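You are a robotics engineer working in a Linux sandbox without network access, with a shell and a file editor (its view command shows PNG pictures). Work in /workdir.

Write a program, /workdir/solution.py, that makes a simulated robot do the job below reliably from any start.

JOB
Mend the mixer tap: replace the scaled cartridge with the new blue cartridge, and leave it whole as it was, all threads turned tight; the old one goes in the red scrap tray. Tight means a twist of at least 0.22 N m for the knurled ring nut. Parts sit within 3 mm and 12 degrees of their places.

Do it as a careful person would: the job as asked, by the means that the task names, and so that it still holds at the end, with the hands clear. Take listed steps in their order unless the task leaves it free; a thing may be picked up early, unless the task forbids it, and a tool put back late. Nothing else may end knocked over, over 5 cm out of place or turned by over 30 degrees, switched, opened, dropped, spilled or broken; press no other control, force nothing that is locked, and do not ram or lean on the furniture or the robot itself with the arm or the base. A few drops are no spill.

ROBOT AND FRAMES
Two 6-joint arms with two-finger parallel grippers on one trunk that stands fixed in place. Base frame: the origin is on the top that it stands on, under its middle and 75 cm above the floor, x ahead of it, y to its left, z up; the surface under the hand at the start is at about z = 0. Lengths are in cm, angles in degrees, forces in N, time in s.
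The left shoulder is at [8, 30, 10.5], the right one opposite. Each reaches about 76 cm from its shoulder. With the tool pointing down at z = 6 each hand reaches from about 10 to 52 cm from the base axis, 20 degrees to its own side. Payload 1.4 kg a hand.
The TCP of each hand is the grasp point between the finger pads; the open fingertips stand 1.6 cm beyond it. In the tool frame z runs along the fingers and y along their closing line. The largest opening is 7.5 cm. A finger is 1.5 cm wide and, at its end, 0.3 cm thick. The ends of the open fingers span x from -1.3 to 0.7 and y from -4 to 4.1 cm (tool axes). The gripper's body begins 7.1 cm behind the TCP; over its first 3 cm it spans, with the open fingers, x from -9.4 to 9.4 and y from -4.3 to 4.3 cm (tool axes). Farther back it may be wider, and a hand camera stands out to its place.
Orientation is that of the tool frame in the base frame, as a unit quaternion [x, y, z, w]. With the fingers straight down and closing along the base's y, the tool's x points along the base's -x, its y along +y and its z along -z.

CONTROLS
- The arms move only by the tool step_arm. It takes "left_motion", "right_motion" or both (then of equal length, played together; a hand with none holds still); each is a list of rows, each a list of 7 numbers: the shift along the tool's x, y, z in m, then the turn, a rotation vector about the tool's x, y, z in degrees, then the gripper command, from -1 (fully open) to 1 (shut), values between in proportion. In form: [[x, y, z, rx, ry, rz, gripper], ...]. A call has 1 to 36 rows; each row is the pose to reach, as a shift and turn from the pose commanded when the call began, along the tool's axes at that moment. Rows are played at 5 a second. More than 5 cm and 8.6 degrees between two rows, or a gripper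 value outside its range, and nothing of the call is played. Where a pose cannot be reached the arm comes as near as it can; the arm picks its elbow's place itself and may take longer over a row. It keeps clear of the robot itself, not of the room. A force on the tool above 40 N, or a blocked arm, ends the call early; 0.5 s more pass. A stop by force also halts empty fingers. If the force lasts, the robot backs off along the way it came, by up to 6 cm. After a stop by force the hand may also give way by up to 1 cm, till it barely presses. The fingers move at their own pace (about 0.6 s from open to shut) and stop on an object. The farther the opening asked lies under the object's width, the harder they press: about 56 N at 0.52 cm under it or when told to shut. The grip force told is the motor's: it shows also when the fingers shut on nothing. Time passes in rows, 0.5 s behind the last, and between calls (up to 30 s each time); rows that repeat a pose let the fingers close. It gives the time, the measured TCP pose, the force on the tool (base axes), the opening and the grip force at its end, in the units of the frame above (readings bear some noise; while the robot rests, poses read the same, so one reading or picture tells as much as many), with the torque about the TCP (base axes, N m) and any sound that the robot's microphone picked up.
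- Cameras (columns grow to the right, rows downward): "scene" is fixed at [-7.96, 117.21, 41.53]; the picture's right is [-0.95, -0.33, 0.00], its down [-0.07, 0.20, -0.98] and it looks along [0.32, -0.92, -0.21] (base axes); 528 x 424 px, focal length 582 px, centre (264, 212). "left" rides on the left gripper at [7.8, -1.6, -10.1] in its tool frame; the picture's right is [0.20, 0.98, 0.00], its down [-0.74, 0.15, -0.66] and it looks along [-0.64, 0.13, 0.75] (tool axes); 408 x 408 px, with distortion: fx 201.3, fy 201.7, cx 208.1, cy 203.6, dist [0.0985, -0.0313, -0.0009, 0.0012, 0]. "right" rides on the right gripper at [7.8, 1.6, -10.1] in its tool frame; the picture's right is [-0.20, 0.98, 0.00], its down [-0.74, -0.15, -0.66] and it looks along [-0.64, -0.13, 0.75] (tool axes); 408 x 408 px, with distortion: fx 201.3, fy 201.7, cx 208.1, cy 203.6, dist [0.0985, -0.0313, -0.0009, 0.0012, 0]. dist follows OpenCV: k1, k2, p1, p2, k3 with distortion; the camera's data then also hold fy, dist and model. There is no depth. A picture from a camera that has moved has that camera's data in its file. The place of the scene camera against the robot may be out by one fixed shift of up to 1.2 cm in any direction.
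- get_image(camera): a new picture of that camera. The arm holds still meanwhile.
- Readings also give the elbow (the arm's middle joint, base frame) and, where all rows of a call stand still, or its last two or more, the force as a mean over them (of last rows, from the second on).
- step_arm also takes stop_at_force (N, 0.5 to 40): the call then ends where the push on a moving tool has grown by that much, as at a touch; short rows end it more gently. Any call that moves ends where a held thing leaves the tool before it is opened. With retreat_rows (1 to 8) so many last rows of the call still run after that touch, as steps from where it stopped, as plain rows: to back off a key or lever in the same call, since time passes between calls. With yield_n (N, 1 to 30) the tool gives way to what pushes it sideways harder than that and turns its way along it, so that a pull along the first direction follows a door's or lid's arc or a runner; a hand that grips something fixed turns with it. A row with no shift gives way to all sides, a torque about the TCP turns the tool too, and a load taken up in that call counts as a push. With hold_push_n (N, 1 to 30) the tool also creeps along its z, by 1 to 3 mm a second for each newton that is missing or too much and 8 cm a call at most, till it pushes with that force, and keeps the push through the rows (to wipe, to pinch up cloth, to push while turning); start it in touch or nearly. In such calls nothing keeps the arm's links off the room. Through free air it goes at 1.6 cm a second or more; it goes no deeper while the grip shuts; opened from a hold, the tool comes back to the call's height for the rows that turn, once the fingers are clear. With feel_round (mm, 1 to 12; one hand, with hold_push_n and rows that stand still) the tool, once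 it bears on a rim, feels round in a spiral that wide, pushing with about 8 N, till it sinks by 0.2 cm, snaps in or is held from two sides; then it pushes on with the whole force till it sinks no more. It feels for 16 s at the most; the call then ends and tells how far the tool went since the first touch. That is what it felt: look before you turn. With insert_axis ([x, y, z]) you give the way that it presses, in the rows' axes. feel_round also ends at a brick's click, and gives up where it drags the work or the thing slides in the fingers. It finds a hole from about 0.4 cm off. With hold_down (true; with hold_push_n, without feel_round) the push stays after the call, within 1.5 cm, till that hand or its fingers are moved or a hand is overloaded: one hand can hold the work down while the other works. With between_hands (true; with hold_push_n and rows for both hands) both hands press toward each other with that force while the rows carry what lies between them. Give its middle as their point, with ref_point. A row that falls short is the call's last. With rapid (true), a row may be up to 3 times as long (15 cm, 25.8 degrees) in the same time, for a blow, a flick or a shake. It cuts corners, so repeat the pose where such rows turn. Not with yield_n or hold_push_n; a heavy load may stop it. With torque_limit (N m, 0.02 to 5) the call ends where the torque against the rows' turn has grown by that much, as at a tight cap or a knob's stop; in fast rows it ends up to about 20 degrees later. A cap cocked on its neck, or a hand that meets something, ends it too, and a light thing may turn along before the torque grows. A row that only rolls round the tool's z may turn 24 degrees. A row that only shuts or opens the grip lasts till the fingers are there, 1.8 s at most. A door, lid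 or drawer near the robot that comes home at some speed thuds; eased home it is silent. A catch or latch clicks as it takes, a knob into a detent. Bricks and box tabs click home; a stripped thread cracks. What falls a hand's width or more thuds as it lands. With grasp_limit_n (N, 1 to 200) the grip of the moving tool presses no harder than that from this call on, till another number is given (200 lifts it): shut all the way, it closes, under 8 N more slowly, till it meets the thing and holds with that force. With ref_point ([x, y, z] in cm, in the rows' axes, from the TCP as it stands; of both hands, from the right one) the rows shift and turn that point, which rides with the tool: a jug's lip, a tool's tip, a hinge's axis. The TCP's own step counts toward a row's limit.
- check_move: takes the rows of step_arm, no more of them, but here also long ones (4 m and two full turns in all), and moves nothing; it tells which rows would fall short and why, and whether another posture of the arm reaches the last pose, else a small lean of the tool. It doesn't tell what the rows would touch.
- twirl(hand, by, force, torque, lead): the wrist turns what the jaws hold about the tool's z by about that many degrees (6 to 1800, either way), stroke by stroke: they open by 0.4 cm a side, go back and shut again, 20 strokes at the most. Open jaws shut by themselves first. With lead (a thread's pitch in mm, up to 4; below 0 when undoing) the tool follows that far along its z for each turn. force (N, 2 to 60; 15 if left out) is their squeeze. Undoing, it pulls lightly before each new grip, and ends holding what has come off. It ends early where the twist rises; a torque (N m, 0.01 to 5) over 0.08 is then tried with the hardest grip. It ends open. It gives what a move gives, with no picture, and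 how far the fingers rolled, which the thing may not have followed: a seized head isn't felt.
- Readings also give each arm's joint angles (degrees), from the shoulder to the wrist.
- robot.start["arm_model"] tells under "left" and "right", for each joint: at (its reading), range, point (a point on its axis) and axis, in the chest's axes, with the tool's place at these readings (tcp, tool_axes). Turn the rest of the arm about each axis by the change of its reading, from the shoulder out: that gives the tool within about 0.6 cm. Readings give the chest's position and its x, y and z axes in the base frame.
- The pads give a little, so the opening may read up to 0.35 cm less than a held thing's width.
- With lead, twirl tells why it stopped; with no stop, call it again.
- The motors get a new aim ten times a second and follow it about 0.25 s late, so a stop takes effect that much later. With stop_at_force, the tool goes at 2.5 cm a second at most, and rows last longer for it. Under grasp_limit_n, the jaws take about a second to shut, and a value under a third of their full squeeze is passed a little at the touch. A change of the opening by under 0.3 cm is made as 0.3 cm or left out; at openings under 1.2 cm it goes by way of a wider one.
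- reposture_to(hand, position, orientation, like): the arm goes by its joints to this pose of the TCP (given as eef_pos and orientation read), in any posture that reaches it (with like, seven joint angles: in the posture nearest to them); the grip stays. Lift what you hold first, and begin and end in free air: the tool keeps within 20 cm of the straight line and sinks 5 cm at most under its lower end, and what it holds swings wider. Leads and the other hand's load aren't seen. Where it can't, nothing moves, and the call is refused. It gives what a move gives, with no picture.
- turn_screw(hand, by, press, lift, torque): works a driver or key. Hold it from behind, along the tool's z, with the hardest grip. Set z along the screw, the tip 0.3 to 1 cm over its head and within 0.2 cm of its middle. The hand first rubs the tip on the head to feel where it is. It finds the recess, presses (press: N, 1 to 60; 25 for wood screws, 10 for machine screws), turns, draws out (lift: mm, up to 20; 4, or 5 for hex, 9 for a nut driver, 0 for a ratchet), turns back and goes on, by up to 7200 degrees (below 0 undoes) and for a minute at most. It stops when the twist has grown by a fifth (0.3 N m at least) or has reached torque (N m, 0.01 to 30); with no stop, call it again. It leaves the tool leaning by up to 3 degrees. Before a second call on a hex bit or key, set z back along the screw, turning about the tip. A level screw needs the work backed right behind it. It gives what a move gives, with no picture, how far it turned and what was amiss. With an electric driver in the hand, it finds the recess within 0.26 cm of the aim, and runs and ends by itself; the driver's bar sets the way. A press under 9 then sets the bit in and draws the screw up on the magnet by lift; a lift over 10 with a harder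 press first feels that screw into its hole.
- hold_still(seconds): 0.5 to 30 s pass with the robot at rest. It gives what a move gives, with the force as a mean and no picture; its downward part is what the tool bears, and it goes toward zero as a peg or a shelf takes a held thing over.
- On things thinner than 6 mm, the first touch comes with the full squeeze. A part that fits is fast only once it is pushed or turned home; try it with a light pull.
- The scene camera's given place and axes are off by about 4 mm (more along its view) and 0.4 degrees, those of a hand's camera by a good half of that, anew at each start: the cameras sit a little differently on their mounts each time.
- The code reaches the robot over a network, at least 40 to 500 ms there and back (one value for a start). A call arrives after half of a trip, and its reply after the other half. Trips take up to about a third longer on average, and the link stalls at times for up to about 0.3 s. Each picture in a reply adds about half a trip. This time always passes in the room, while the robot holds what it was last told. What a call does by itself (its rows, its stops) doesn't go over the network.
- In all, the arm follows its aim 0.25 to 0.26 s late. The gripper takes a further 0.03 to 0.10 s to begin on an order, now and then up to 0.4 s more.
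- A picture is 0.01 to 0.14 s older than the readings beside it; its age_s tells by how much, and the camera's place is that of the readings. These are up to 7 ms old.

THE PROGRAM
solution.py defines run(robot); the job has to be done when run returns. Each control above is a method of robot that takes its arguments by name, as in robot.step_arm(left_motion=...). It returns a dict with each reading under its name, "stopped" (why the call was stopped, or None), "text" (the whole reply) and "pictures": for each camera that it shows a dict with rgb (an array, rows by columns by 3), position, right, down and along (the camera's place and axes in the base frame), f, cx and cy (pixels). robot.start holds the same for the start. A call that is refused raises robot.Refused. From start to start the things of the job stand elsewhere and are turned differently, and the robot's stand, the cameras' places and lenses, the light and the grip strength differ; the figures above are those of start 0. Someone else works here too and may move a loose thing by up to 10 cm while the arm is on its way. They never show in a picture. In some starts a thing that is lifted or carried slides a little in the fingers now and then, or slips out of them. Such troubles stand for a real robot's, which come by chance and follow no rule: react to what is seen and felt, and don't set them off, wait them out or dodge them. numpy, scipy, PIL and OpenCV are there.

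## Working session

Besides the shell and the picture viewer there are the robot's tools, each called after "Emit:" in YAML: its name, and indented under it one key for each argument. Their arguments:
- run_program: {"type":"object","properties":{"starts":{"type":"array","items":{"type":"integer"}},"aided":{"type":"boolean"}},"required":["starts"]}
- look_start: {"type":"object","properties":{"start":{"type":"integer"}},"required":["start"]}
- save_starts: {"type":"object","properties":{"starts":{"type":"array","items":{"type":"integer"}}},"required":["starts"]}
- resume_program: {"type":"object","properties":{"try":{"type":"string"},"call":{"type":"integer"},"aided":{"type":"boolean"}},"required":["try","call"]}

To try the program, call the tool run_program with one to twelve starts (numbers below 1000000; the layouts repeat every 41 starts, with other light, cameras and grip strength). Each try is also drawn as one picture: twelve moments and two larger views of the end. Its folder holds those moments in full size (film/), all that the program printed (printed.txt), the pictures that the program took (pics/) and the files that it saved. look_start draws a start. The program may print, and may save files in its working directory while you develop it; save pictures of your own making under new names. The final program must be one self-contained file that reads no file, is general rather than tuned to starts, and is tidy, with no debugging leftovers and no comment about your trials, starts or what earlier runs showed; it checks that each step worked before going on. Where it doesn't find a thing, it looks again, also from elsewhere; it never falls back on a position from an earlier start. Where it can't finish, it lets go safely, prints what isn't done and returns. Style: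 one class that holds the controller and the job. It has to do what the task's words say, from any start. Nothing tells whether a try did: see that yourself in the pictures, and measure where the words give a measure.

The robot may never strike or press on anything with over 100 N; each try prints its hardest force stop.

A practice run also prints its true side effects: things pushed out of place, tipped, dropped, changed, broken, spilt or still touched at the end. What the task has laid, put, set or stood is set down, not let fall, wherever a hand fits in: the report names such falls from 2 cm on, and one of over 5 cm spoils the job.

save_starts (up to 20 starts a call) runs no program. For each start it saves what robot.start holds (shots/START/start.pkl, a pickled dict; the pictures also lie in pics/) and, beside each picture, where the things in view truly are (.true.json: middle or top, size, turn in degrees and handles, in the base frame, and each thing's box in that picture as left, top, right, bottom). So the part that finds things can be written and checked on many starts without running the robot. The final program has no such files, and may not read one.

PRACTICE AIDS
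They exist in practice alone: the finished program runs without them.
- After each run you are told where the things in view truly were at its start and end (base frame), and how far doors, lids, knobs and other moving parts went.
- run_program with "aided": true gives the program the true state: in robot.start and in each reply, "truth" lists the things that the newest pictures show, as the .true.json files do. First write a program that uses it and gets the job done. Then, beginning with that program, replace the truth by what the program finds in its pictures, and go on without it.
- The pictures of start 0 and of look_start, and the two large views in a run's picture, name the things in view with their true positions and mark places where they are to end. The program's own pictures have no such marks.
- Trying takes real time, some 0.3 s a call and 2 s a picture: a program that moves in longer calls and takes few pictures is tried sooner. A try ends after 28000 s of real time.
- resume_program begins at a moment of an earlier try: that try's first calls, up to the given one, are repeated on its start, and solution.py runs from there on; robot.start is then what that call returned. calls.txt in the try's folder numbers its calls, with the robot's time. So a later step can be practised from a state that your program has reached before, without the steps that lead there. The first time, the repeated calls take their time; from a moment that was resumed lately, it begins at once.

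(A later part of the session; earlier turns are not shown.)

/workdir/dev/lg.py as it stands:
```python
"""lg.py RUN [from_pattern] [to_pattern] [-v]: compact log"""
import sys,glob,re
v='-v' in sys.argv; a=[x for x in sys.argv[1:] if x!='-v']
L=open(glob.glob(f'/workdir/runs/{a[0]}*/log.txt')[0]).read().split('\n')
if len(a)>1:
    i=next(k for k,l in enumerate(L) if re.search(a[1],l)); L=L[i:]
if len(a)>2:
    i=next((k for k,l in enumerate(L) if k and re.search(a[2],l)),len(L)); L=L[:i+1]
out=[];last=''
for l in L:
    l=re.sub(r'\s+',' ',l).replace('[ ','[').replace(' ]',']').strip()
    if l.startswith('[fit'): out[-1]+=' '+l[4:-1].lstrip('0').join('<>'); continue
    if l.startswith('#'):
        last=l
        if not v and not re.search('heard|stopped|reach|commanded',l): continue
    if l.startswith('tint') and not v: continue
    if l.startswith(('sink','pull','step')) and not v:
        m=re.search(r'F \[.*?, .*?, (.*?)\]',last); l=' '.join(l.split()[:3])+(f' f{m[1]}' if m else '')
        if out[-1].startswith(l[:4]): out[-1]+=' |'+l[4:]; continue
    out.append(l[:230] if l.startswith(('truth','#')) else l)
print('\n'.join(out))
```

```bash
cd /workdir && python3 dev/lg.py 017_start3 '===== 1' '===== 3' -v | grep -v '^tint' | cut -c1-200 | head -90
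```

```text
===== 1 remove ['lever'] call 33 cpu 7.08
GRASP lever [-0. -0.1 1.84 4.71 -4.71 89.91]
#34 t67.7 n15 l [21.65 -1.4 17.67] err [-0.12 -0.01 0.01] [-0.3 0. -0.5] F [-1.2, 2.6, -0.2] T [-0.01, 0.04, -0.07] w 5.89 0.00
track plate [-0.07 -0.04 -0.05 -0.05 0.06 -0.04] support 0.77 281 <12>
#36 t69.0 n3 l [21.64 -1.32 16.12] err [-0.12 0.13 0.04] [0. 0.3 -0.2] F [1.9, -2.7, 2.5] T [0.02, 0.06, -0.04] w 5.89 0.10
#37 t70.2 n3 l [21.64 -1.32 14.82] err [-0.08 0.03 -0.02] [0.4 0.4 -0.2] F [0.9, -1.9, 2.3] T [0.02, 0.05, -0.07] w 5.89 0.10
track plate [-0. 0.13 -0.02 -0.1 -0.03 0.09] support 0.79 279 <13>
#39 t71.4 n2 l [21.76 -1.34 14.15] err [-0.17 -0.01 -0.11] [0.4 0.3 -0.3] F [1.8, -4.5, 2.6] T [-0.01, 0.07, -0.03] w 5.89 0.10
#40 t72.5 n2 l [21.76 -1.34 14.15] err [0.02 -0.04 -0.13] [0.1 0.1 -0.1] F [1.1, -3.1, 0.5] T [0.08, 0.09, 0.01] w 5.89 0.00
#41 t73.4 n2 l [21.76 -1.34 14.15] err [0.03 -0.04 -0.12] [0.1 0.1 -0.1] F [-0.5, -0.3, -1.7] T [-0.03, 0.07, -0.04] w 5.89 0.00
#42 t74.4 n2 l [21.76 -1.34 14.15] err [0.03 -0.06 0.09] [-0.2 -0.1 -0.1] F [2.5, -5.8, 1.8] T [0.02, 0.03, -0.07] w 5.89 0.10
#43 t76.6 n7 l [21.76 -1.34 14.15] err [0.06 -0.04 0.07] [-0.2 -0.1 -0.] F [2.8, -5.8, 3.3] T [0.12, 0.05, -0.04] w 3.69 58.40
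#44 t79.3 n11 l [21.76 -1.34 16.52] err [0.06 -0.08 0.22] [-0.7 -0.7 -0.] F [-3.7, 5.6, -4.7] T [-0.11, -0.03, -0.1] w 3.69 58.70 ['heard: pop']
#45 t80.5 n3 l [21.76 -1.34 17.27] err [0.1 -0.12 0.21] [-0.8 -0.7 0.1] F [-3.1, 6.2, -4.8] T [-0.07, -0.03, -0.06] w 3.69 59.40
truth mixer.leve [19.5, -0.4, 16.5] y-105 t1
held lever [-0.02 0.01 0.01 -0.07 -2.07 -0.01] support 0.76 106 <14>
track plate [-0.04 -0.13 -0.09 -0.06 -0.04 -0.19] support 0.84 166 <15>
#47 t84.9 n18 l [26.14 26.99 20.] err [0.18 -0.01 0.03] [0.3 -0.3 0.5] F [4.5, -0.8, 0.8] T [0.03, -0.03, 0.04] w 3.69 59.20
truth mixer.leve [23.6, 27.4, 19.1] y-97 t2
track board [0.16 0.23 0.44 -0.08 0.03 -0.65] support 0.77 133 <16>
spot new cartridge [34.97 18.93 1.79] -106.58 moved [-0.17 -0.48 -0.05] support 0.62 180 <17>
spot for lever 6.89 [32.71 33.17 1.88]
#49 t89.3 n17 l [32.69 33.16 5.59] err [-0.13 0.06 1.77] [0.3 0.2 0.4] F [-0.5, 0.3, -0.3] T [0.02, 0.0, -0.03] w 0.00 45.00 stopped in row 15 (left hand): the held thing left the tool; the commanded 
TROUBLE the lever slipped out of the fingers play
#50 t94.9 n25 l [32.56 33.21 18.] err [0.07 0.03 -0.05] [0.1 -0.2 0.2] F [-5.6, -0.6, -3.2] T [-0.01, -0.05, 0.02] w 0.00 45.00
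#51 t95.9 n2 l [32.63 33.25 18.] err [-0.02 -0.01 -0.05] [0. 0. 0.] F [-5.0, 0.3, -3.8] T [-0.01, -0.05, -0.01] w 0.00 45.00
#53 t99.0 n7 l [28.61 32.75 19.] err [0.23 -0.03 -0.02] [0.2 -0.4 0.3] F [4.8, 0.4, 2.6] T [0.02, -0.02, 0.07] w 7.49 0.10
truth mixer.leve [29.6, 32.4, 2.3] y-76 t0
spot lever [31.69 33.15 1.86] -79.85 moved [-0.03 -0.89 -0.02] support 0.64 120 <18>
===== 2 remove ['collar'] call 55 cpu 7.79
GRASP collar [-0.03 -0.1 1.78 0. 0. 75.]
#56 t103.9 n20 l [21.64 -1.24 17.] err [-0.02 -0.06 0.15] [-0.6 -0. -0.4] F [-1.5, 3.0, -1.3] T [0.01, 0.01, -0.03] w 4.71 0.10
truth scale.cart [21.8, -1.0, 10.1] y-106 t0
track plate [-0. 0.08 -0.09 -0.04 0.04 0.24] support 0.76 406 <19>
#58 t105.6 n5 l [21.7 -1.27 14.8] err [-0.08 -0.06 0.13] [-0.5 0.2 -0.7] F [-3.0, 4.1, -1.9] T [-0.03, 0.04, -0.07] w 4.71 0.00
#59 t106.8 n3 l [21.7 -1.27 13.5] err [-0.2 0.17 -0.2] [0.5 0.6 -0.3] F [3.2, -6.3, 2.8] T [0.0, 0.08, -0.03] w 4.71 0.00
#60 t108.0 n2 l [21.7 -1.27 13.5] err [-0.01 0.07 -0.06] [0.3 -0.1 0.2] F [-0.5, 1.4, -2.0] T [0.01, 0.05, -0.04] w 4.71 0.10
track plate [0.09 0.02 0.03 -0.02 -0.04 -0.07] support 0.74 384 <20>
#62 t109.1 n2 l [21.69 -1.35 12.93] err [0.02 0.04 0.16] [0.2 -0.1 0.1] F [1.7, -2.5, 2.5] T [0.01, 0.06, -0.06] w 4.71 0.10
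#63 t110.1 n2 l [21.69 -1.35 12.93] err [0.03 -0.04 0.09] [0.1 -0.1 0.1] F [1.3, -1.7, 1.7] T [0.02, 0.08, -0.02] w 4.71 0.00
#64 t112.5 n7 l [21.69 -1.35 12.93] err [0.01 -0.04 -0.18] [0.1 -0. 0.2] F [-1.2, 1.1, -1.3] T [0.0, 0.02, -0.02] w 4.10 14.40
#65 t114.0 n4 l [21.69 -1.35 12.93] err [0.02 -0.04 -0.17] [0.1 -0. 0.2] F [2.1, -4.0, 1.8] T [0.02, 0.08, -0.02] w 4.60 0.10
TROUBLE the fingers missed the collar take_hold
#66 t117.2 n13 l [21.69 -1.35 18.] err [0.23 -0.23 -0.21] [-0.2 -0.5 0.6] F [2.9, -5.4, 1.8] T [0.0, -0.02, -0.01] w 4.60 0.10
GRASP collar [-0.1 0. 1.78 0. 0. 0.]
#67 t121.2 n17 l [21.8 -1.31 17.13] err [-0.09 -0.03 0.09] [-0.5 0. 0.7] F [0.5, 0.2, 1.8] T [-0.02, 0.04, 0.05] w 4.60 0.00
track plate [0.14 -0.11 0.01 0.13 0. -0.11] support 0.78 420 <21>
#69 t123.0 n5 l [21.64 -1.42 14.91] err [-0.01 0.05 0.14] [-0.2 -0.1 0.5] F [1.2, 1.1, 1.5] T [0.02, 0.02, 0.05] w 4.60 0.10
#70 t124.2 n3 l [21.64 -1.42 13.61] err [-0.02 0.08 -0.16] [0.4 0.3 0.1] F [3.1, -5.7, 2.8] T [0.05, 0.01, 0.07] w 4.60 0.00
#71 t125.1 n2 l [21.64 -1.42 13.61] err [-0.03 0.05 -0.17] [0.4 0.3 -0.] F [-0.9, 1.9, -2.7] T [0.02, 0.01, 0.05] w 4.60 0.10
#72 t126.1 n2 l [21.64 -1.42 13.61] err [0.04 -0.01 -0.02] [-0.1 0.2 -0.] F [1.8, -5.4, 1.7] T [0.02, 0.02, 0.05] w 4.60 0.00
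track plate [0.12 -0.06 0.09 0.06 -0.11 -0.1] support 0.75 399 <22>
#74 t127.3 n2 l [21.58 -1.52 12.98] err [0.06 0.01 -0.01] [0. 0.1 0.1] F [3.9, -6.6, 2.4] T [0.05, -0.03, 0.01] w 4.60 0.00
#75 t130.6 n7 l [21.58 -1.52 12.98] err [0.05 0.04 -0.04] [0.2 0. 0.1] F [-0.1, 1.8, 0.3] T [0.05, -0.01, 0.05] w 2.62 15.40
#76 t132.6 n7 l [21.58 -1.52 14.44] err [0.04 -0.15 0.14] [-0.6 -0.3 -0.2] F [-1.6, 5.5, -2.9] T [-0.04, 0.0, 0.04] w 2.62 16.10
#77 t134.6 n7 l [21.58 -1.52 17.21] err [0.06 -0.27 -0.19] [-0.4 0. -0.2] F [1.1, -0.9, -1.7] T [-0.08, 0.04, -0.03] w 2.62 15.80
truth colla.ring [22.0, -1.6, 15.3] y-106 t4
held collar [-0.05 0. 0.02 -0.03 0.16 -0.01] support 0.85 87 <23>
track plate [-0.09 0.03 0.07 0.15 0.01 0.15] support 0.73 320 <24>
#79 t139.3 n20 l [26.31 26.8 20.] err [0.18 0.1 -0.05] [0.3 -0.4 -0.5] F [3.4, -1.2, 2.5] T [0.05, -0.07, -0.08] w 2.62 16.40
truth colla.ring [26.8, 26.9, 18.5] y-8 t8
track board [0. -0.01 0.46 -0.05 0.06 0.1] support 0.80 142 <25>
spot new cartridge [34.99 18.96 1.72] -106.79 moved [-0.04 0. -0.07] support 0.71 180 <26>
spot for collar 6.76 [39.43 31.34 1.89]
#81 t143.9 n19 l [39.23 31.33 5.45] err [-0.17 0.14 0.14] [0.2 0.2 -0.4] F [-0.1, 0.2, 1.7] T [0.05, 0.09, -0.03] w 2.58 13.00
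truth colla.ring [39.2, 31.8, 4.4] y-9 t2
held collar [0. 0. 0.1 -0.14 -0.42 -0.] support 0.89 87 <27>
#83 t145.0 n2 l [39.24 31.33 4.96] err [-0.12 0.17 0.19] [0.3 -0.2 -0.4] F [-1.5, 0.4, 1.5] T [0.04, 0.05, -0.06] w 2.58 13.00
#84 t145.9 n2 l [39.24 31.33 4.96] err [-0.05 0.08 -0.07] [0.3 0.1 -0.3] F [-5.0, -0.7, -0.8] T [0.07, 0.0, -0.04] w 2.58 12.70
#85 t146.9 n2 l [39.24 31.33 4.66] err [-0. -0. 0.03] [0.2 0.3 -0.3] F [-0.7, 0.5, 1.5] T [0.05, 0.03, -0.02] w 2.58 13.00
sink 0.90 0.93 [0.01 -0.01 -0.93 -0.2 0.28 0.34]
#86 t147.9 n2 l [39.24 31.33 4.36] err [-0.03 0.03 0.03] [0.2 0.4 -0.3] F [-0.7, 0.0, 3.0] T [0.06, 0.08, -0.06] w 2.58 12.90
sink 0.60 0.63 [0.04 0.03 -0.63 -0.2 0.39 0.34]
#87 t148.8 n2 l [39.24 31.33 4.06] err [0.02 0.04 -0.11] [0.2 0.1 0.1] F [2.1, -0.1, 1.6] T [0.05, 0.05, -0.05] w 2.58 12.80
sink 0.30 0.19 [-0.02 0.04 -0.19 -0.2 0.06 -0.11]
#88 t149.8 n2 l [39.24 31.33 3.76] err [-0.04 0.01 -0.09] [0.2 0.1 0.1] F [-0.5, 0.5, 0.9] T [0.0, 0.06, -0.05] w 2.58 13.20
sink 0.00 -0.09 [0.04 0.01 0.09 -0.2 0.06 -0.11]
#89 t150.8 n2 l [39.24 31.33 3.46] err [0. 0.01 0.05] [0.1 -0.2 0.2] F [-1.3, -0.2, 3.8] T [0.07, 0.03, -0.08] w 2.58 12.70
sink -0.30 -0.25 [-0. 0.01 0.25 -0.09 -0.17 -0.23]
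#90 t151.8 n2 l [39.24 31.33 3.16] err [0. -0.02 0.] [0.1 -0.2 0.2] F [0.0, 0.3, 2.6] T [0.04, 0.08, -0.02] w 2.58 13.10
sink -0.60 -0.60 [-0. -0.02 0.6 -0.09 -0.17 -0.23]
#91 t152.8 n2 l [39.24 31.33 2.86] err [-0.06 -0.04 -0.01] [0.1 -0.1 0.1] F [0.1, -0.2, 1.4] T [0.07, 0.06, -0.06] w 2.58 13.10
sink -0.90 -0.91 [0.05 -0.04 0.91 -0.09 -0.06 -0.11]
#92 t153.8 n2 l [39.24 31.33 2.9] err [-0.06 -0.04 -0.05] [0.1 -0.1 0.2] F [-0.1, -0.1, 3.2] T [0.07, 0.05, -0.06] w 2.58 13.30
#93 t155.3 n4 l [39.24 31.33 2.9] err [-0.06 -0.01 -0.06] [0.1 -0.1 0.2] F [-4.6, 0.1, 0.3] T [0.06, 0.01, -0.05] w 3.95 0.10
#94 t157.3 n7 l [39.24 31.33 6.4] err [0.15 0.03 -0.47] [0.1 -0.2 0.2] F [0.7, -0.2, -3.1] T [0.05, -0.05, -0.01] w 3.95 0.00
truth colla.ring [39.3, 31.7, 1.6] y-8 t0
spot collar [39.28 31.43 0.92] 2.47 moved [-0.09 0.14 -0.07] support 0.87 119 <28>
===== 3 remove ['dome'] call 95 cpu 8.81
```

```bash
cd /workdir && python3 dev/lg.py 017_start8 '===== 3' | cut -c1-200 | head -40;  grep 'tint dome' runs/017_start8/log.txt | head -5
```

```text
===== 3 remove ['dome'] call 81 cpu 7.58
GRASP dome [-0.03 -0.1 1.85 0. 0. 75.]
track plate [-0.08 -0.04 0.05 -0.03 0.3 0.22] support 0.74 341 <27>
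track plate [0.14 0.15 0.07 -0.05 0.28 -0.03] support 0.68 324 <28>
#89 t182.0 n9 l [23.89 1.9 12.84] err [0.03 -0.07 -0.25] [-0.2 0.4 0.3] F [-1.3, 2.1, -2.6] T [-0.05, 0.03, 0.03] w 4.54 33.30 ['heard: pop']
truth ring.nut [24.3, 1.6, 9.5] y-145 t0; dome.cove [24.6, 1.2, 15.8] y-145 t3
held dome [0.04 -0.01 -0.09 -0.05 -0.65 0.05] support 0.80 87 <29>
track plate [0.04 -0.12 0.16 0.07 0.19 -0.17] support 0.86 268 <30>
truth dome.cove [28.2, 33.7, 19.0] y-67 t6
track board [0.05 0.01 -0.27 -0.06 0.01 -0.08] support 0.73 158 <31>
spot new cartridge [37.63 28.26 1.1] -90.90 moved [0.07 0.03 -0.02] support 0.83 180 <32>
spot for dome 6.09 [26.87 26.66 1.24]
truth dome.cove [27.4, 26.5, 3.9] y-85 t1
held dome [-0.04 0.01 0.06 0.06 0.52 -0.01] support 0.80 87 <33>
sink 0.90 1.00 f1.7 | 0.60 0.68 f2.0 | 0.30 0.25 f0.6 | -0.00 0.15 f9.7
truth dome.cove [27.4, 26.4, 2.2] y-85 t0
spot dome [26.85 26.72 1.36] -84.60 moved [-0.02 -0.02 -0.06] support 0.54 107 <34>
scan dome [(array([26.61, 27.04]), 0, 0.47), (array([34.48, 16.47]), 0, 0.0), (array([35.78, 20.39]), 0, 0.16), (array([23.2 , 13.85]), 0, 0.24)]
scan dome [(array([26.44, 27.11]), 0, 0.51), (array([40.55, 31.49]), 0, 0.18), (array([28.78, 40.09]), 0, 0.32)]
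scan dome [(array([26.85, 27.08]), 0, 0.46), (array([21.35, 6.92]), 0, 0.31), (array([22.68, 13.84]), 0, 0.27), (array([19.34, 9.01]), 0, 0.42), (array([22.96, 11.81]), 0, 0.34), (array([28.93, 2.94])
scan dome [(array([26.58, 26.9]), 0, 0.58), (array([47.39, 34.52]), 0, 0.0), (array([49.98, 23.77]), 0, 0.5), (array([49.32, 16.93]), 0, 0.32), (array([45.13, 35.82]), 0, 0.11), (array([23.93, 28.45])
spot dome [26.75 26.92 1.08] 0.04 moved [0.17 0.02 -0.08] support 0.57 107 <35>
TROUBLE the dome has moved remove
spot dome [26.77 27.05 1.04] 0.05 moved [0.02 0.13 -0.04] support 0.53 107 <36>
scan dome [(array([26.65, 27.06]), 0, 0.49), (array([39.05, 29.67]), 0, 0.38), (array([35.98, 20.37]), 0, 0.26), (array([34.87, 16.23]), 0, 0.0), (array([24.11, 13.19]), 0, 0.26), (array([42.67, 18.])
scan dome [(array([26.45, 27.09]), 0, 0.45), (array([38.83, 26.33]), 0, 0.32), (array([25.65, 38.44]), 0, 0.27), (array([28.89, 40.06]), 0, 0.26)]
scan dome [(array([26.85, 27.04]), 0, 0.52), (array([21.19, 7.23]), 0, 0.3), (array([22.94, 11.79]), 0, 0.34), (array([19.27, 9.03]), 0, 0.36), (array([28.98, 2.86]), 0, 0.23), (array([31.13, 2.77]), 
scan dome [(array([26.64, 26.86]), 0, 0.69), (array([24.14, 23.01]), 0, 0.28), (array([47.71, 35.32]), 0, 0.05), (array([49.25, 16.92]), 0, 0.35), (array([45.19, 36.09]), 0, 0.11), (array([50.02, 23.5
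spot dome [26.71 26.91 1.11] 0.04 moved [0.07 0.05 -0.06] support 0.55 107 <37>
TROUBLE the dome has moved remove
spot dome [26.72 27.01 1.08] 0.04 moved [0.01 0.1 -0.04] support 0.50 107 <38>
scan dome [(array([26.63, 27.01]), 0, 0.5), (array([35.91, 20.22]), 0, 0.19), (array([34.03, 15.95]), 0, 0.03), (array([23.16, 13.83]), 0, 0.24), (array([24.59, 39.3]), 0, 0.18)]
scan dome [(array([26.47, 27.07]), 0, 0.46), (array([25.73, 38.43]), 0, 0.31), (array([28.96, 40.09]), 0, 0.34)]
scan dome [(array([26.87, 27.09]), 0, 0.5), (array([21.43, 6.93]), 0, 0.42), (array([22.73, 13.92]), 0, 0.25), (array([29.14, 2.81]), 0, 0.22), (array([19.37, 9.04]), 0, 0.36), (array([31.26, 2.8]), 0
scan dome [(array([26.59, 26.9]), 0, 0.59), (array([47.49, 16.26]), 0, 0.48), (array([47.15, 34.83]), 0, 0.0), (array([50.02, 23.64]), 0, 0.52), (array([48.32, 18.76]), 0, 0.32), (array([49.31, 17.]),
spot dome [26.69 26.88 1.13] 0.06 moved [0.1 -0.03 -0.06] support 0.58 106 <39>
TROUBLE the dome has moved remove
spot dome [26.66 26.97 1.08] 0.06 moved [-0.03 0.09 -0.04] support 0.51 107 <40>
scan dome [(array([26.59, 26.99]), 0, 0.47), (array([35.79, 20.29]), 0, 0.24), (array([34.84, 15.94]), 0, 0.0), (array([24.59, 39.29]), 0, 0.17), (array([23.13, 13.83]), 0, 0.3)]
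scan dome [(array([26.47, 27.09]), 0, 0.51), (array([38.8 , 26.31]), 0, 0.31), (array([28.93, 40.12]), 0, 0.3), (array([27.32, 42.]), 0, 0.22), (array([24.43, 39.18]), 0, 0.26)]
  tint dome [ 0.01 -0.  ]
  tint dome None
  tint dome None
  tint dome None
  tint dome [0.7  0.41]
```

```bash
cd /workdir && wc -l src/*.py dev/*.py && cat src/geo.py
```

```text
   363 src/geo.py
   862 src/job.py
    45 dev/ba1.py
    39 dev/ba2.py
    70 dev/ba3.py
    31 dev/ba4.py
    68 dev/ba5.py
    22 dev/build.py
    29 dev/cal.py
    36 dev/dims.py
    32 dev/e1.py
     9 dev/e2.py
    15 dev/e3.py
    31 dev/e4.py
    42 dev/ex0.py
    42 dev/fing.py
   149 dev/geo_old.py
   761 dev/job_v1.py
    41 dev/kin.py
    21 dev/lg.py
    30 dev/lib0.py
    81 dev/lib1.py
    22 dev/mont.py
    33 dev/ov.py
    16 dev/shapes0.py
    40 dev/t1.py
    20 dev/tab.py
    18 dev/tints.py
    11 dev/tri.py
    68 dev/vis.py
    12 dev/wall.py
    62 dev/wrap.py
    18 dev/x1.py
    18 dev/zoom.py
  3157 total
"""Replaces the cartridge of a mixer tap.

Lengths are in cm and angles in degrees. Poses are 4 x 4 frames. A part's frame has its origin in the
middle of its underside and z up along its axis; the spout, the lever's handle and the key lie toward -y.
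"""
from types import SimpleNamespace

import cv2
import numpy as np
from scipy.optimize import least_squares
from scipy.spatial.transform import Rotation


def square(half, height):
    corners = [(-half, -half, height), (half, -half, height), (half, half, height), (-half, half, height)]
    return list(zip(corners, corners[1:] + corners[:1]))


# Edges that show in a picture: rings (radius, height, rounding), walls (radius, low, high), lines and slabs.
# Solids that hide what lies behind them: tubes (inner, outer, low, high) and boxes (x, y and z ranges).
CARTRIDGE = dict(
    rings=[(1.24, 0.05, 0), (1.25, 3.07, 0), (0.84, 5.38, 0.15)],
    walls=[(1.26, 0.4, 3.1), (0.84, 3.1, 5.3)],
    lines=square(0.42, 6.82) + square(0.42, 5.4) + [(a, (*a[:2], 6.82)) for a, _ in square(0.42, 5.4)],
    tubes=[(0, 1.25, 0, 3.07), (0, 0.82, 0, 5.38)],
    boxes=[(-0.42, 0.42, -0.42, 0.42, 5, 6.82), (-0.24, 0.24, -1.6, 0, 2.4, 2.95)])
KEY = [((-0.25, -1.6, 2.4), (0.25, -1.6, 2.4)), ((-0.25, -1.25, 2.95), (0.25, -1.25, 2.95))] + [
    edge for x in (-0.25, 0.25) for edge in (((x, -1.6, 2.4), (x, -1.6, 2.95)), ((x, -1.25, 2.95), (x, -1.6, 2.95)))]
SHAPES = {
    'tap': dict(
        slabs=[(-8.5, 8.5, -10, 7, 0.15, 1.1)],
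        rings=[(2.71, 1.63, 0), (2.25, 8.55, 0), (1.59, 9.7, 0), (1.26, 9.72, 0), (1.65, 8.55, 0)],
        walls=[(1.65, 8.5, 9.7)],
        tubes=[(0, 2.2, 0, 8.5), (1.3, 1.6, 8.4, 9.7)], boxes=[(-1.2, 1.2, -10.7, -2.3, 3, 7.2)]),
    'old cartridge': CARTRIDGE,
    'new cartridge': dict(CARTRIDGE, lines=CARTRIDGE['lines'] + KEY),
    'nut': dict(
        rings=[(2.0, 0.1, 0), (1.99, 1.29, 0), (0.95, 1.38, 0)], walls=[(2.0, 0, 1.35)],
        tubes=[(1.65, 1.97, 0, 1.3), (0.97, 1.97, 1.0, 1.33)]),
    'dome': dict(
        rings=[(2.29, 0.0, 0), (2.3, 2.21, 0.58), (0.95, 2.3, 0)], walls=[(2.3, 0, 1.6)],
        tubes=[(2.05, 2.29, 0, 1.6), (0.97, 2.1, 1.5, 2.0), (0.97, 1.7, 1.9, 2.18)]),
    'collar': dict(
        rings=[(1.35, 0.06, 0), (1.35, 0.9, 0), (0.92, 0.87, 0), (0.91, 0.1, 0)], walls=[(1.34, 0, 0.9)],
        tubes=[(0.95, 1.32, 0, 0.87)]),
    'lever': dict(
        rings=[(1.9, 0.1, 0), (1.6, 2.38, 0)], walls=[(1.9, 0, 1.6)],
        lines=[((x, -1.9, 2.1), (x, -7.1, 2.1)) for x in (-1.0, 1.0)] + [((-0.7, -7.5, 2.1), (0.7, -7.5, 2.1))],
        tubes=[(0, 1.88, 0, 1.6), (0, 1.59, 0, 2.38)], boxes=[(-1, 1, -7.5, 0, 1.7, 2.08)]),
    'hub': dict(rings=[(1.59, 2.38, 0)]),
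    'plate': dict(slabs=[(-8.5, 8.5, -8.5, 8.5, 0.15, 1.1)]),
    'board': dict(slabs=[(-11, 11, -12, 12, 0.1, 1.1)]),
    'tray': dict(lines=square(7.5, 2.2)),
    'fingers': dict(lines=[
        ((x0, side * (3.75 + y0), z0), (x1, side * (3.75 + y1), z1)) for side in (-1, 1)
        for x0, y0, z0, x1, y1, z1 in ((0.47, 0.03, 1.56, -0.77, -0.03, 1.34), (-0.77, -0.03, 1.34, -5.36, 0.26, -3.6),
                                       (0.56, 0.32, 1.26, 0.54, 0.77, -1.2), (0.54, 0.77, -1.2, 0.53, 1.79, -3.59))]),
}

# Flat things by their size and by their tint: ranges of log(red / blue) and log(red / green).
SLABS = {'plate': ((17, 17), (-0.7, -0.18), (-0.45, -0.12)),
         'board': ((22, 24), (0.28, 0.75), (0.06, 0.35)),
         'tray': ((15, 15), (0.6, 3.0), (0.55, 3.0))}

DOWN = np.diag([-1.0, 1.0, -1.0])
UP = np.array([0.0, 0.0, 1.0])


def turn(vector):
    """Rotation matrix of a rotation vector."""
    return cv2.Rodrigues(np.radians(np.asarray(vector, float)))[0]


def frame(place=(0, 0, 0), axes=np.eye(3)):
    result = np.eye(4)
    result[:3, :3], result[:3, 3] = axes, place
    return result


def upright(place, yaw=0.0):
    return frame(place, turn(UP * yaw))


def raised(pose, height, yaw=0.0):
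    """The pose moved along and turned about its own z."""
    return pose @ upright(UP * height, yaw)


def nudge(step):
    """Frame of a shift and a rotation vector."""
    return frame(step[:3], turn(step[3:]))


def step_of(move):
    return np.r_[move[:3, 3], Rotation.from_matrix(move[:3, :3]).as_rotvec(degrees=True)]


def inv(pose):
    return frame(-pose[:3, :3].T @ pose[:3, 3], pose[:3, :3].T)


def carry(pose, points):
    return np.asarray(points, float) @ pose[:3, :3].T + pose[:3, 3]


def yaw_of(pose):
    return np.degrees(np.arctan2(pose[1, 0] - pose[0, 1], pose[0, 0] + pose[1, 1]))


def tilt_of(pose):
    return np.degrees(np.arccos(np.clip(pose[2, 2], -1, 1)))


def bearing_of(vector):
    return np.degrees(np.arctan2(vector[1], vector[0]))


def wrap(angle):
    return (angle + 180.0) % 360.0 - 180.0


def norm(vector):
    return float(np.linalg.norm(vector))


def forward(model, joints):
    """The tool's pose at these joint angles, and its Jacobian."""
    axes, shift, lines = np.eye(3), np.zeros(3), []
    for axis, point, angle in zip(model.axis, model.point, joints - model.at):
        at = axes @ point + shift
        lines.append((axes @ axis, at))
        axes = axes @ turn(axis * angle)
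        shift = at - axes @ point
    pose = frame(shift, axes) @ model.tool
    spins, points = np.moveaxis(np.array(lines), 1, 0)
    return pose, np.vstack([np.cross(spins, pose[:3, 3] - points).T, spins.T])


def solve(model, pose):
    """Joint angles that give this pose of the tool, or None."""
    joints = model.at.copy()
    bearing = bearing_of(pose[:3, 3] - model.point[0])
    joints[0] += bearing * model.axis[0, 2]
    joints[5] += wrap(yaw_of(pose[:3, :3] @ DOWN) - bearing) * model.axis[5, 2]
    for _ in range(25):
        now, jacobian = forward(model, joints)
        error = np.r_[pose[:3, 3] - now[:3, 3], cv2.Rodrigues(pose[:3, :3] @ now[:3, :3].T)[0].ravel()]
        if np.abs(error).max() < 3e-4:
            return joints
        change = np.degrees(np.linalg.solve(jacobian.T @ jacobian + 1e-6 * np.eye(6), jacobian.T @ error))
        joints += change * min(1.0, 25 / np.abs(change).max())
    return None


def project(pic, points):
    """Pixels of points that are given in the base frame."""
    local = carry(inv(pic.pose), points)
    depth = np.maximum(local[..., 2], 0.5)
    x, y = local[..., 0] / depth, local[..., 1] / depth
    spread = np.minimum(x * x + y * y, 2.2)
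    k1, k2, p1, p2, k3 = pic.dist
    gain = 1 + spread * (k1 + spread * (k2 + spread * k3))
    return np.stack([x * gain + 2 * p1 * x * y + p2 * (spread + 2 * x * x),
                     y * gain + 2 * p2 * x * y + p1 * (spread + 2 * y * y)], -1) * pic.focal + pic.centre


def sample(image, pixels):
    grid = np.float32(pixels if pixels.ndim == 3 else pixels[:, None])
    values = cv2.remap(image, grid, None, cv2.INTER_LINEAR, borderMode=cv2.BORDER_REPLICATE)
    return values if pixels.ndim == 3 else values[:, 0]


def tint(pic, points):
    """Log of red over blue and of red over green at these points; the gripper's body gives the grey."""
    grey = pic.rgb[-63:-8, 130:290].mean((0, 1))
    colour = np.log((sample(cv2.GaussianBlur(pic.rgb, (0, 0), 1.0), project(pic, points)) + 2) / (grey + 2))
    return colour[..., 0] - colour[..., 2], colour[..., 0] - colour[..., 1]


def outline(shape, eye):
    """Points on a shape's edges as they are seen from eye, and the tangents there."""
    found = []
    bearing, distance = np.arctan2(eye[1], eye[0]), np.hypot(eye[0], eye[1])
    for radius, height, rounding in shape.get('rings', ()):
        theta = np.linspace(0, 2 * np.pi, int(16 + 18 * radius), endpoint=False)
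        radial = np.c_[np.cos(theta), np.sin(theta), 0 * theta]
        points, keep = radial * (radius - rounding) + UP * (height - rounding), theta >= 0
        if rounding:
            across, above = ((eye - points) * radial).sum(1), eye[2] - points[:, 2]
            slope = np.arctan2(above, across) - np.arccos(rounding / np.hypot(above, across))
            points = points + rounding * (radial * np.cos(slope)[:, None] + UP * np.sin(slope)[:, None])
            keep = slope > 0
        found.append((points[keep], np.cross(UP, radial)[keep]))
    for radius, low, high in shape.get('walls', ()):
        heights = np.arange(low + 0.15, high - 0.1, 0.2)[:, None]
        for side in (-1, 1) if distance > radius else ():
            theta = bearing + side * np.arccos(radius / distance)
            found.append((radius * np.array([np.cos(theta), np.sin(theta), 0]) + UP * heights, UP + 0 * heights))
    lines = list(shape.get('lines', ()))
    for x0, x1, y0, y1, low, high in shape.get('slabs', ()):
        corners = np.array([[x0, y0], [x1, y0], [x1, y1], [x0, y1]])
        for a, b in zip(corners, np.roll(corners, -1, 0)):
            height = low if (eye[:2] - a) @ [b[1] - a[1], a[0] - b[0]] > 0 else high
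            lines.append(((*a, height), (*b, height)))
    for a, b in np.array(lines, float):
        length = norm(b - a)
        share = np.linspace(0, 1, int(min(length / 0.2, 8 + 2 * length)) + 3)[1:-1, None]
        found.append((a + share * (b - a), (b - a) / length + 0 * share))
    return [np.concatenate(column) for column in zip(*found)]


def inside(shape, points, margin):
    """Which points lie in the shape's solids, grown by margin."""
    x, y, z = np.moveaxis(points, -1, 0)
    radius, hit = np.hypot(x, y), np.zeros(x.shape, bool)
    for inner, outer, low, high in shape.get('tubes', ()):
        hit |= ((radius > inner - margin) | (inner == 0)) & (radius < outer + margin) & (z > low - margin) & (z < high + margin)
    for x0, x1, y0, y1, low, high in shape.get('boxes', ()):
        hit |= (x > x0 - margin) & (x < x1 + margin) & (y > y0 - margin) & (y < y1 + margin) & (z > low - margin) & (z < high + margin)
    return hit


def in_gripper(points, opening, margin):
    """Which points, given in the tool's frame, lie in a finger or in the gripper's body, grown by margin."""
    x, y, z = np.moveaxis(points, -1, 0)
    back, out = 1.56 - z, np.abs(y) - opening / 2
    finger = ((back > -margin) & (out > -margin) & (out < 0.3 + margin + 0.2 * back + 0.25 * np.maximum(back - 2.7, 0))
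              & (x < 0.55 + margin) & (x > -0.6 - margin - 0.95 * np.minimum(back, 6)))
    return finger & (back < 9) | (z < -5.5) & (x < 1.2) & (x > -9.4) & (np.abs(y) < 8)


def visible(pic, points, own=(), others=()):
    """Which points are in the picture and hidden neither by the gripper nor by a (name, pose) pair."""
    toward = pic.pose[:3, 3] - points
    distance = np.linalg.norm(toward, axis=1)[:, None]
    toward = toward / distance
    pixels = project(pic, points)
    clear = (pixels > 4).all(1) & (pixels < np.array(pic.rgb.shape[1::-1]) - 5).all(1)
    near = pic.pose[:3, 3] - np.minimum(np.arange(6, 17, 0.25), distance)[..., None] * toward[:, None]
    clear &= ~in_gripper(carry(inv(pic.tool), near), pic.opening, 0.12).any(1)
    if own or others:
        rays = points[:, None] + np.r_[np.arange(0.1, 3, 0.1), np.arange(3, 22, 0.35)][:, None] * toward[:, None]
        for group, margin in ((own, -0.03), (others, 0.15)):
            for name, pose in group:
                clear &= ~inside(SHAPES[name], carry(inv(pose), rays), margin).any(1)
    return clear


def seen_edges(pic, stack, pose, others=()):
    """Visible edge points and their tangents, in the pose's frame, of shapes stacked as {name: height}."""
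    own = [(name, raised(pose, height)) for name, height in stack.items()]
    found = []
    for (name, at), height in zip(own, stack.values()):
        points, tangents = outline(SHAPES[name], carry(inv(at), pic.pose[:3, 3]))
        keep = visible(pic, carry(at, points), own, others) | (name == 'fingers')
        found.append((points[keep] + UP * height, tangents[keep]))
    return [np.concatenate(column) for column in zip(*found)]


def pixels_and_normals(pic, pose, points, tangents):
    pixels = project(pic, carry(pose, points))
    along = project(pic, carry(pose, points + 0.01 * tangents)) - pixels
    return pixels, along @ [[0, 1], [-1, 0]] / (np.linalg.norm(along, axis=1)[:, None] + 1e-9)


def nearest_edges(pic, pixels, normals, reach):
    """How far along each normal the likeliest edge lies, and how clear it is, from 0 to 1."""
    offsets = np.arange(-2 * np.ceil(reach) - 4, 2 * np.ceil(reach) + 5) / 2
    across, along = pixels[:, None] + offsets[:, None] * normals[:, None], (normals @ [[0, 1], [-1, 0]])[:, None]
    colour = sum(sample(pic.rgb, across + k * along) for k in (-1.2, 0, 1.2)) / 3
    slope = np.linalg.norm(colour[:, 3:] - colour[:, :-3], axis=2)
    before, peak, after = slope[:, :-2], slope[:, 1:-1], slope[:, 2:]
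    offsets = (offsets[4:-1] + offsets[1:-4]) / 2
    strength = peak / (3 * np.sqrt((colour[:, 4:-1] + colour[:, 1:-4]).mean(2) / 2 + 8))
    clarity = np.where((peak >= before) & (peak > after), strength ** 2 / (strength ** 2 + 0.25), 0)
    best = np.arange(len(pixels)), (clarity * np.sqrt(strength) * np.exp(-0.5 * (offsets / (0.6 * reach)) ** 2)).argmax(1)
    refined = offsets + np.clip(0.25 * (before - after) / np.minimum(before - 2 * peak + after, -1e-4), -0.5, 0.5)
    return refined[best], clarity[best]


def edge_maps(rgb):
    """How clear an edge each pixel has across each of eight directions."""
    tone = cv2.GaussianBlur(np.sqrt(rgb + 8), (0, 0), 0.8)
    dx, dy = cv2.Sobel(tone, -1, 1, 0) / 8, cv2.Sobel(tone, -1, 0, 1) / 8
    xx, xy, yy = (dx * dx).sum(2), (dx * dy).sum(2), (dy * dy).sum(2)
    maps = []
    for theta in np.arange(8) * np.pi / 8:
        power = np.float32(xx * np.cos(theta) ** 2 + xy * np.sin(2 * theta) + yy * np.sin(theta) ** 2)
        clarity = power ** 2 / (xx + yy + 0.12) ** 2
        maps.append(clarity - 0.7 * cv2.blur(clarity, (9, 9)))
    return np.array(maps)


def best_shift(pic, pixels, normals, reach):
    """The shift of an outline, up to reach pixels, that lays it best on the picture's edges, and its score."""
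    steps = np.arange(-reach, reach + 1)
    kinds = np.round(np.arctan2(normals[:, 1], normals[:, 0]) * 8 / np.pi).astype(int) % 8
    columns, rows = (np.clip(np.round(pixels[:, k, None]).astype(int) + steps, 0, pic.rgb.shape[1 - k] - 1) for k in (0, 1))
    scores = pic.edges[kinds[:, None, None], rows[:, :, None], columns[:, None, :]].mean(0)
    scores *= 1 - 0.1 * (steps[:, None] ** 2 + steps ** 2) / (reach + 1) ** 2
    row, column = np.unravel_index(scores.argmax(), scores.shape)
    return np.array([steps[column], steps[row]]), float(scores.max())


def edge_score(pic, name, pose, others=()):
    """By how many of a part's edge points the picture speaks for this pose rather than against it."""
    points, tangents = seen_edges(pic, {name: 0.0}, pose, others)
    if len(points) < 12:
        return 0.0
    gaps, clarity = nearest_edges(pic, *pixels_and_normals(pic, pose, points, tangents), 1.5)
    return float((clarity * np.exp(-0.5 * gaps ** 2) - 0.4).sum())


def match(pic, stack, guess, spread, centre=np.eye(4), others=(), search=0, reaches=(3, 2, 1.5, 1.5)):
    """Fits the pose of a stack of shapes to a picture, starting from a guess with the given spread.

    The spread holds for shifts along and turns about the axes of centre, a frame within the stack.
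    Gives the pose, the share of its edges that the picture bears out, and the fit's information matrix.
    """
    prior = np.diag(np.asarray(spread, float) ** -2)
    state, pose = np.zeros(6), guess
    for stage, reach in enumerate((1.5,) * bool(search) + tuple(reaches)):
        points, tangents = seen_edges(pic, stack, pose, others)
        if len(points) < 12:
            return SimpleNamespace(pose=guess, support=0.0, count=0, information=prior)
        pixels, normals = pixels_and_normals(pic, pose, points, tangents)
        if search and not stage:
            gaps, clarity = normals @ best_shift(pic, pixels, normals, search)[0], np.ones(len(points))
        else:
            gaps, clarity = nearest_edges(pic, pixels, normals, reach)
        moved = [project(pic, carry(pose @ centre @ nudge(step) @ inv(centre), points)) for step in 0.01 * np.eye(6)]
        slopes = np.array([((there - pixels) * normals).sum(1) for there in moved]).T / 0.01
        noise, change = max(0.3, reach / 5), np.zeros(6)
        for softness in (8, 4, 2, 1.5, 1.5, 1.5):
            weights = clarity / (1 + ((gaps - slopes @ change) / (noise * softness)) ** 2) ** 2 / (6 * noise ** 2)
            if search and not stage:
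                weights = clarity
            information = slopes.T * weights @ slopes + prior
            change = np.linalg.solve(information, slopes.T * weights @ gaps - prior @ state)
        state += change
        pose = guess @ centre @ nudge(state) @ inv(centre)
    borne_out = (np.abs(gaps - slopes @ change) < 0.75) & (clarity > 0.3)
    return SimpleNamespace(pose=pose, support=float(borne_out.mean()), count=len(points), information=information)


def find_slab(pic, name, others=()):
    """Looks for a flat thing by its tint and size. Gives its middle as a pose, and a score up to 1."""
    size, warm_range, red_range = SLABS[name]
    cell = 0.75
    grid = np.stack(np.meshgrid(np.arange(0, 60, cell), np.arange(-55, 72, cell), [1.1], indexing='ij'), -1)[:, :, 0]
    warm, red = tint(pic, grid)
    like = (warm > warm_range[0]) & (warm < warm_range[1]) & (red > red_range[0]) & (red < red_range[1])
    known = visible(pic, grid.reshape(-1, 3), others=others).reshape(like.shape)
    votes = np.float32(np.where(like, 1, -1) * known)
    offsets = np.stack(np.meshgrid(*[np.arange(-26, 27) * cell] * 2, indexing='ij'), -1)
    best = (-1.0, None)
    for yaw in range(-180, 0, 3):
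        beyond = (np.abs(offsets @ turn(UP * yaw)[:2, :2]) - np.array(size) / 2).max(-1)
        inner, band = beyond < 0, (beyond >= 0) & (beyond < 2)
        scores = cv2.filter2D(votes, -1, np.float32(inner / inner.sum() - band / band.sum()), borderType=cv2.BORDER_CONSTANT) / 2
        if scores.max() > best[0]:
            best = float(scores.max()), upright(grid.reshape(-1, 3)[scores.argmax()] * [1, 1, 0], yaw)
    return best[1], best[0]
```

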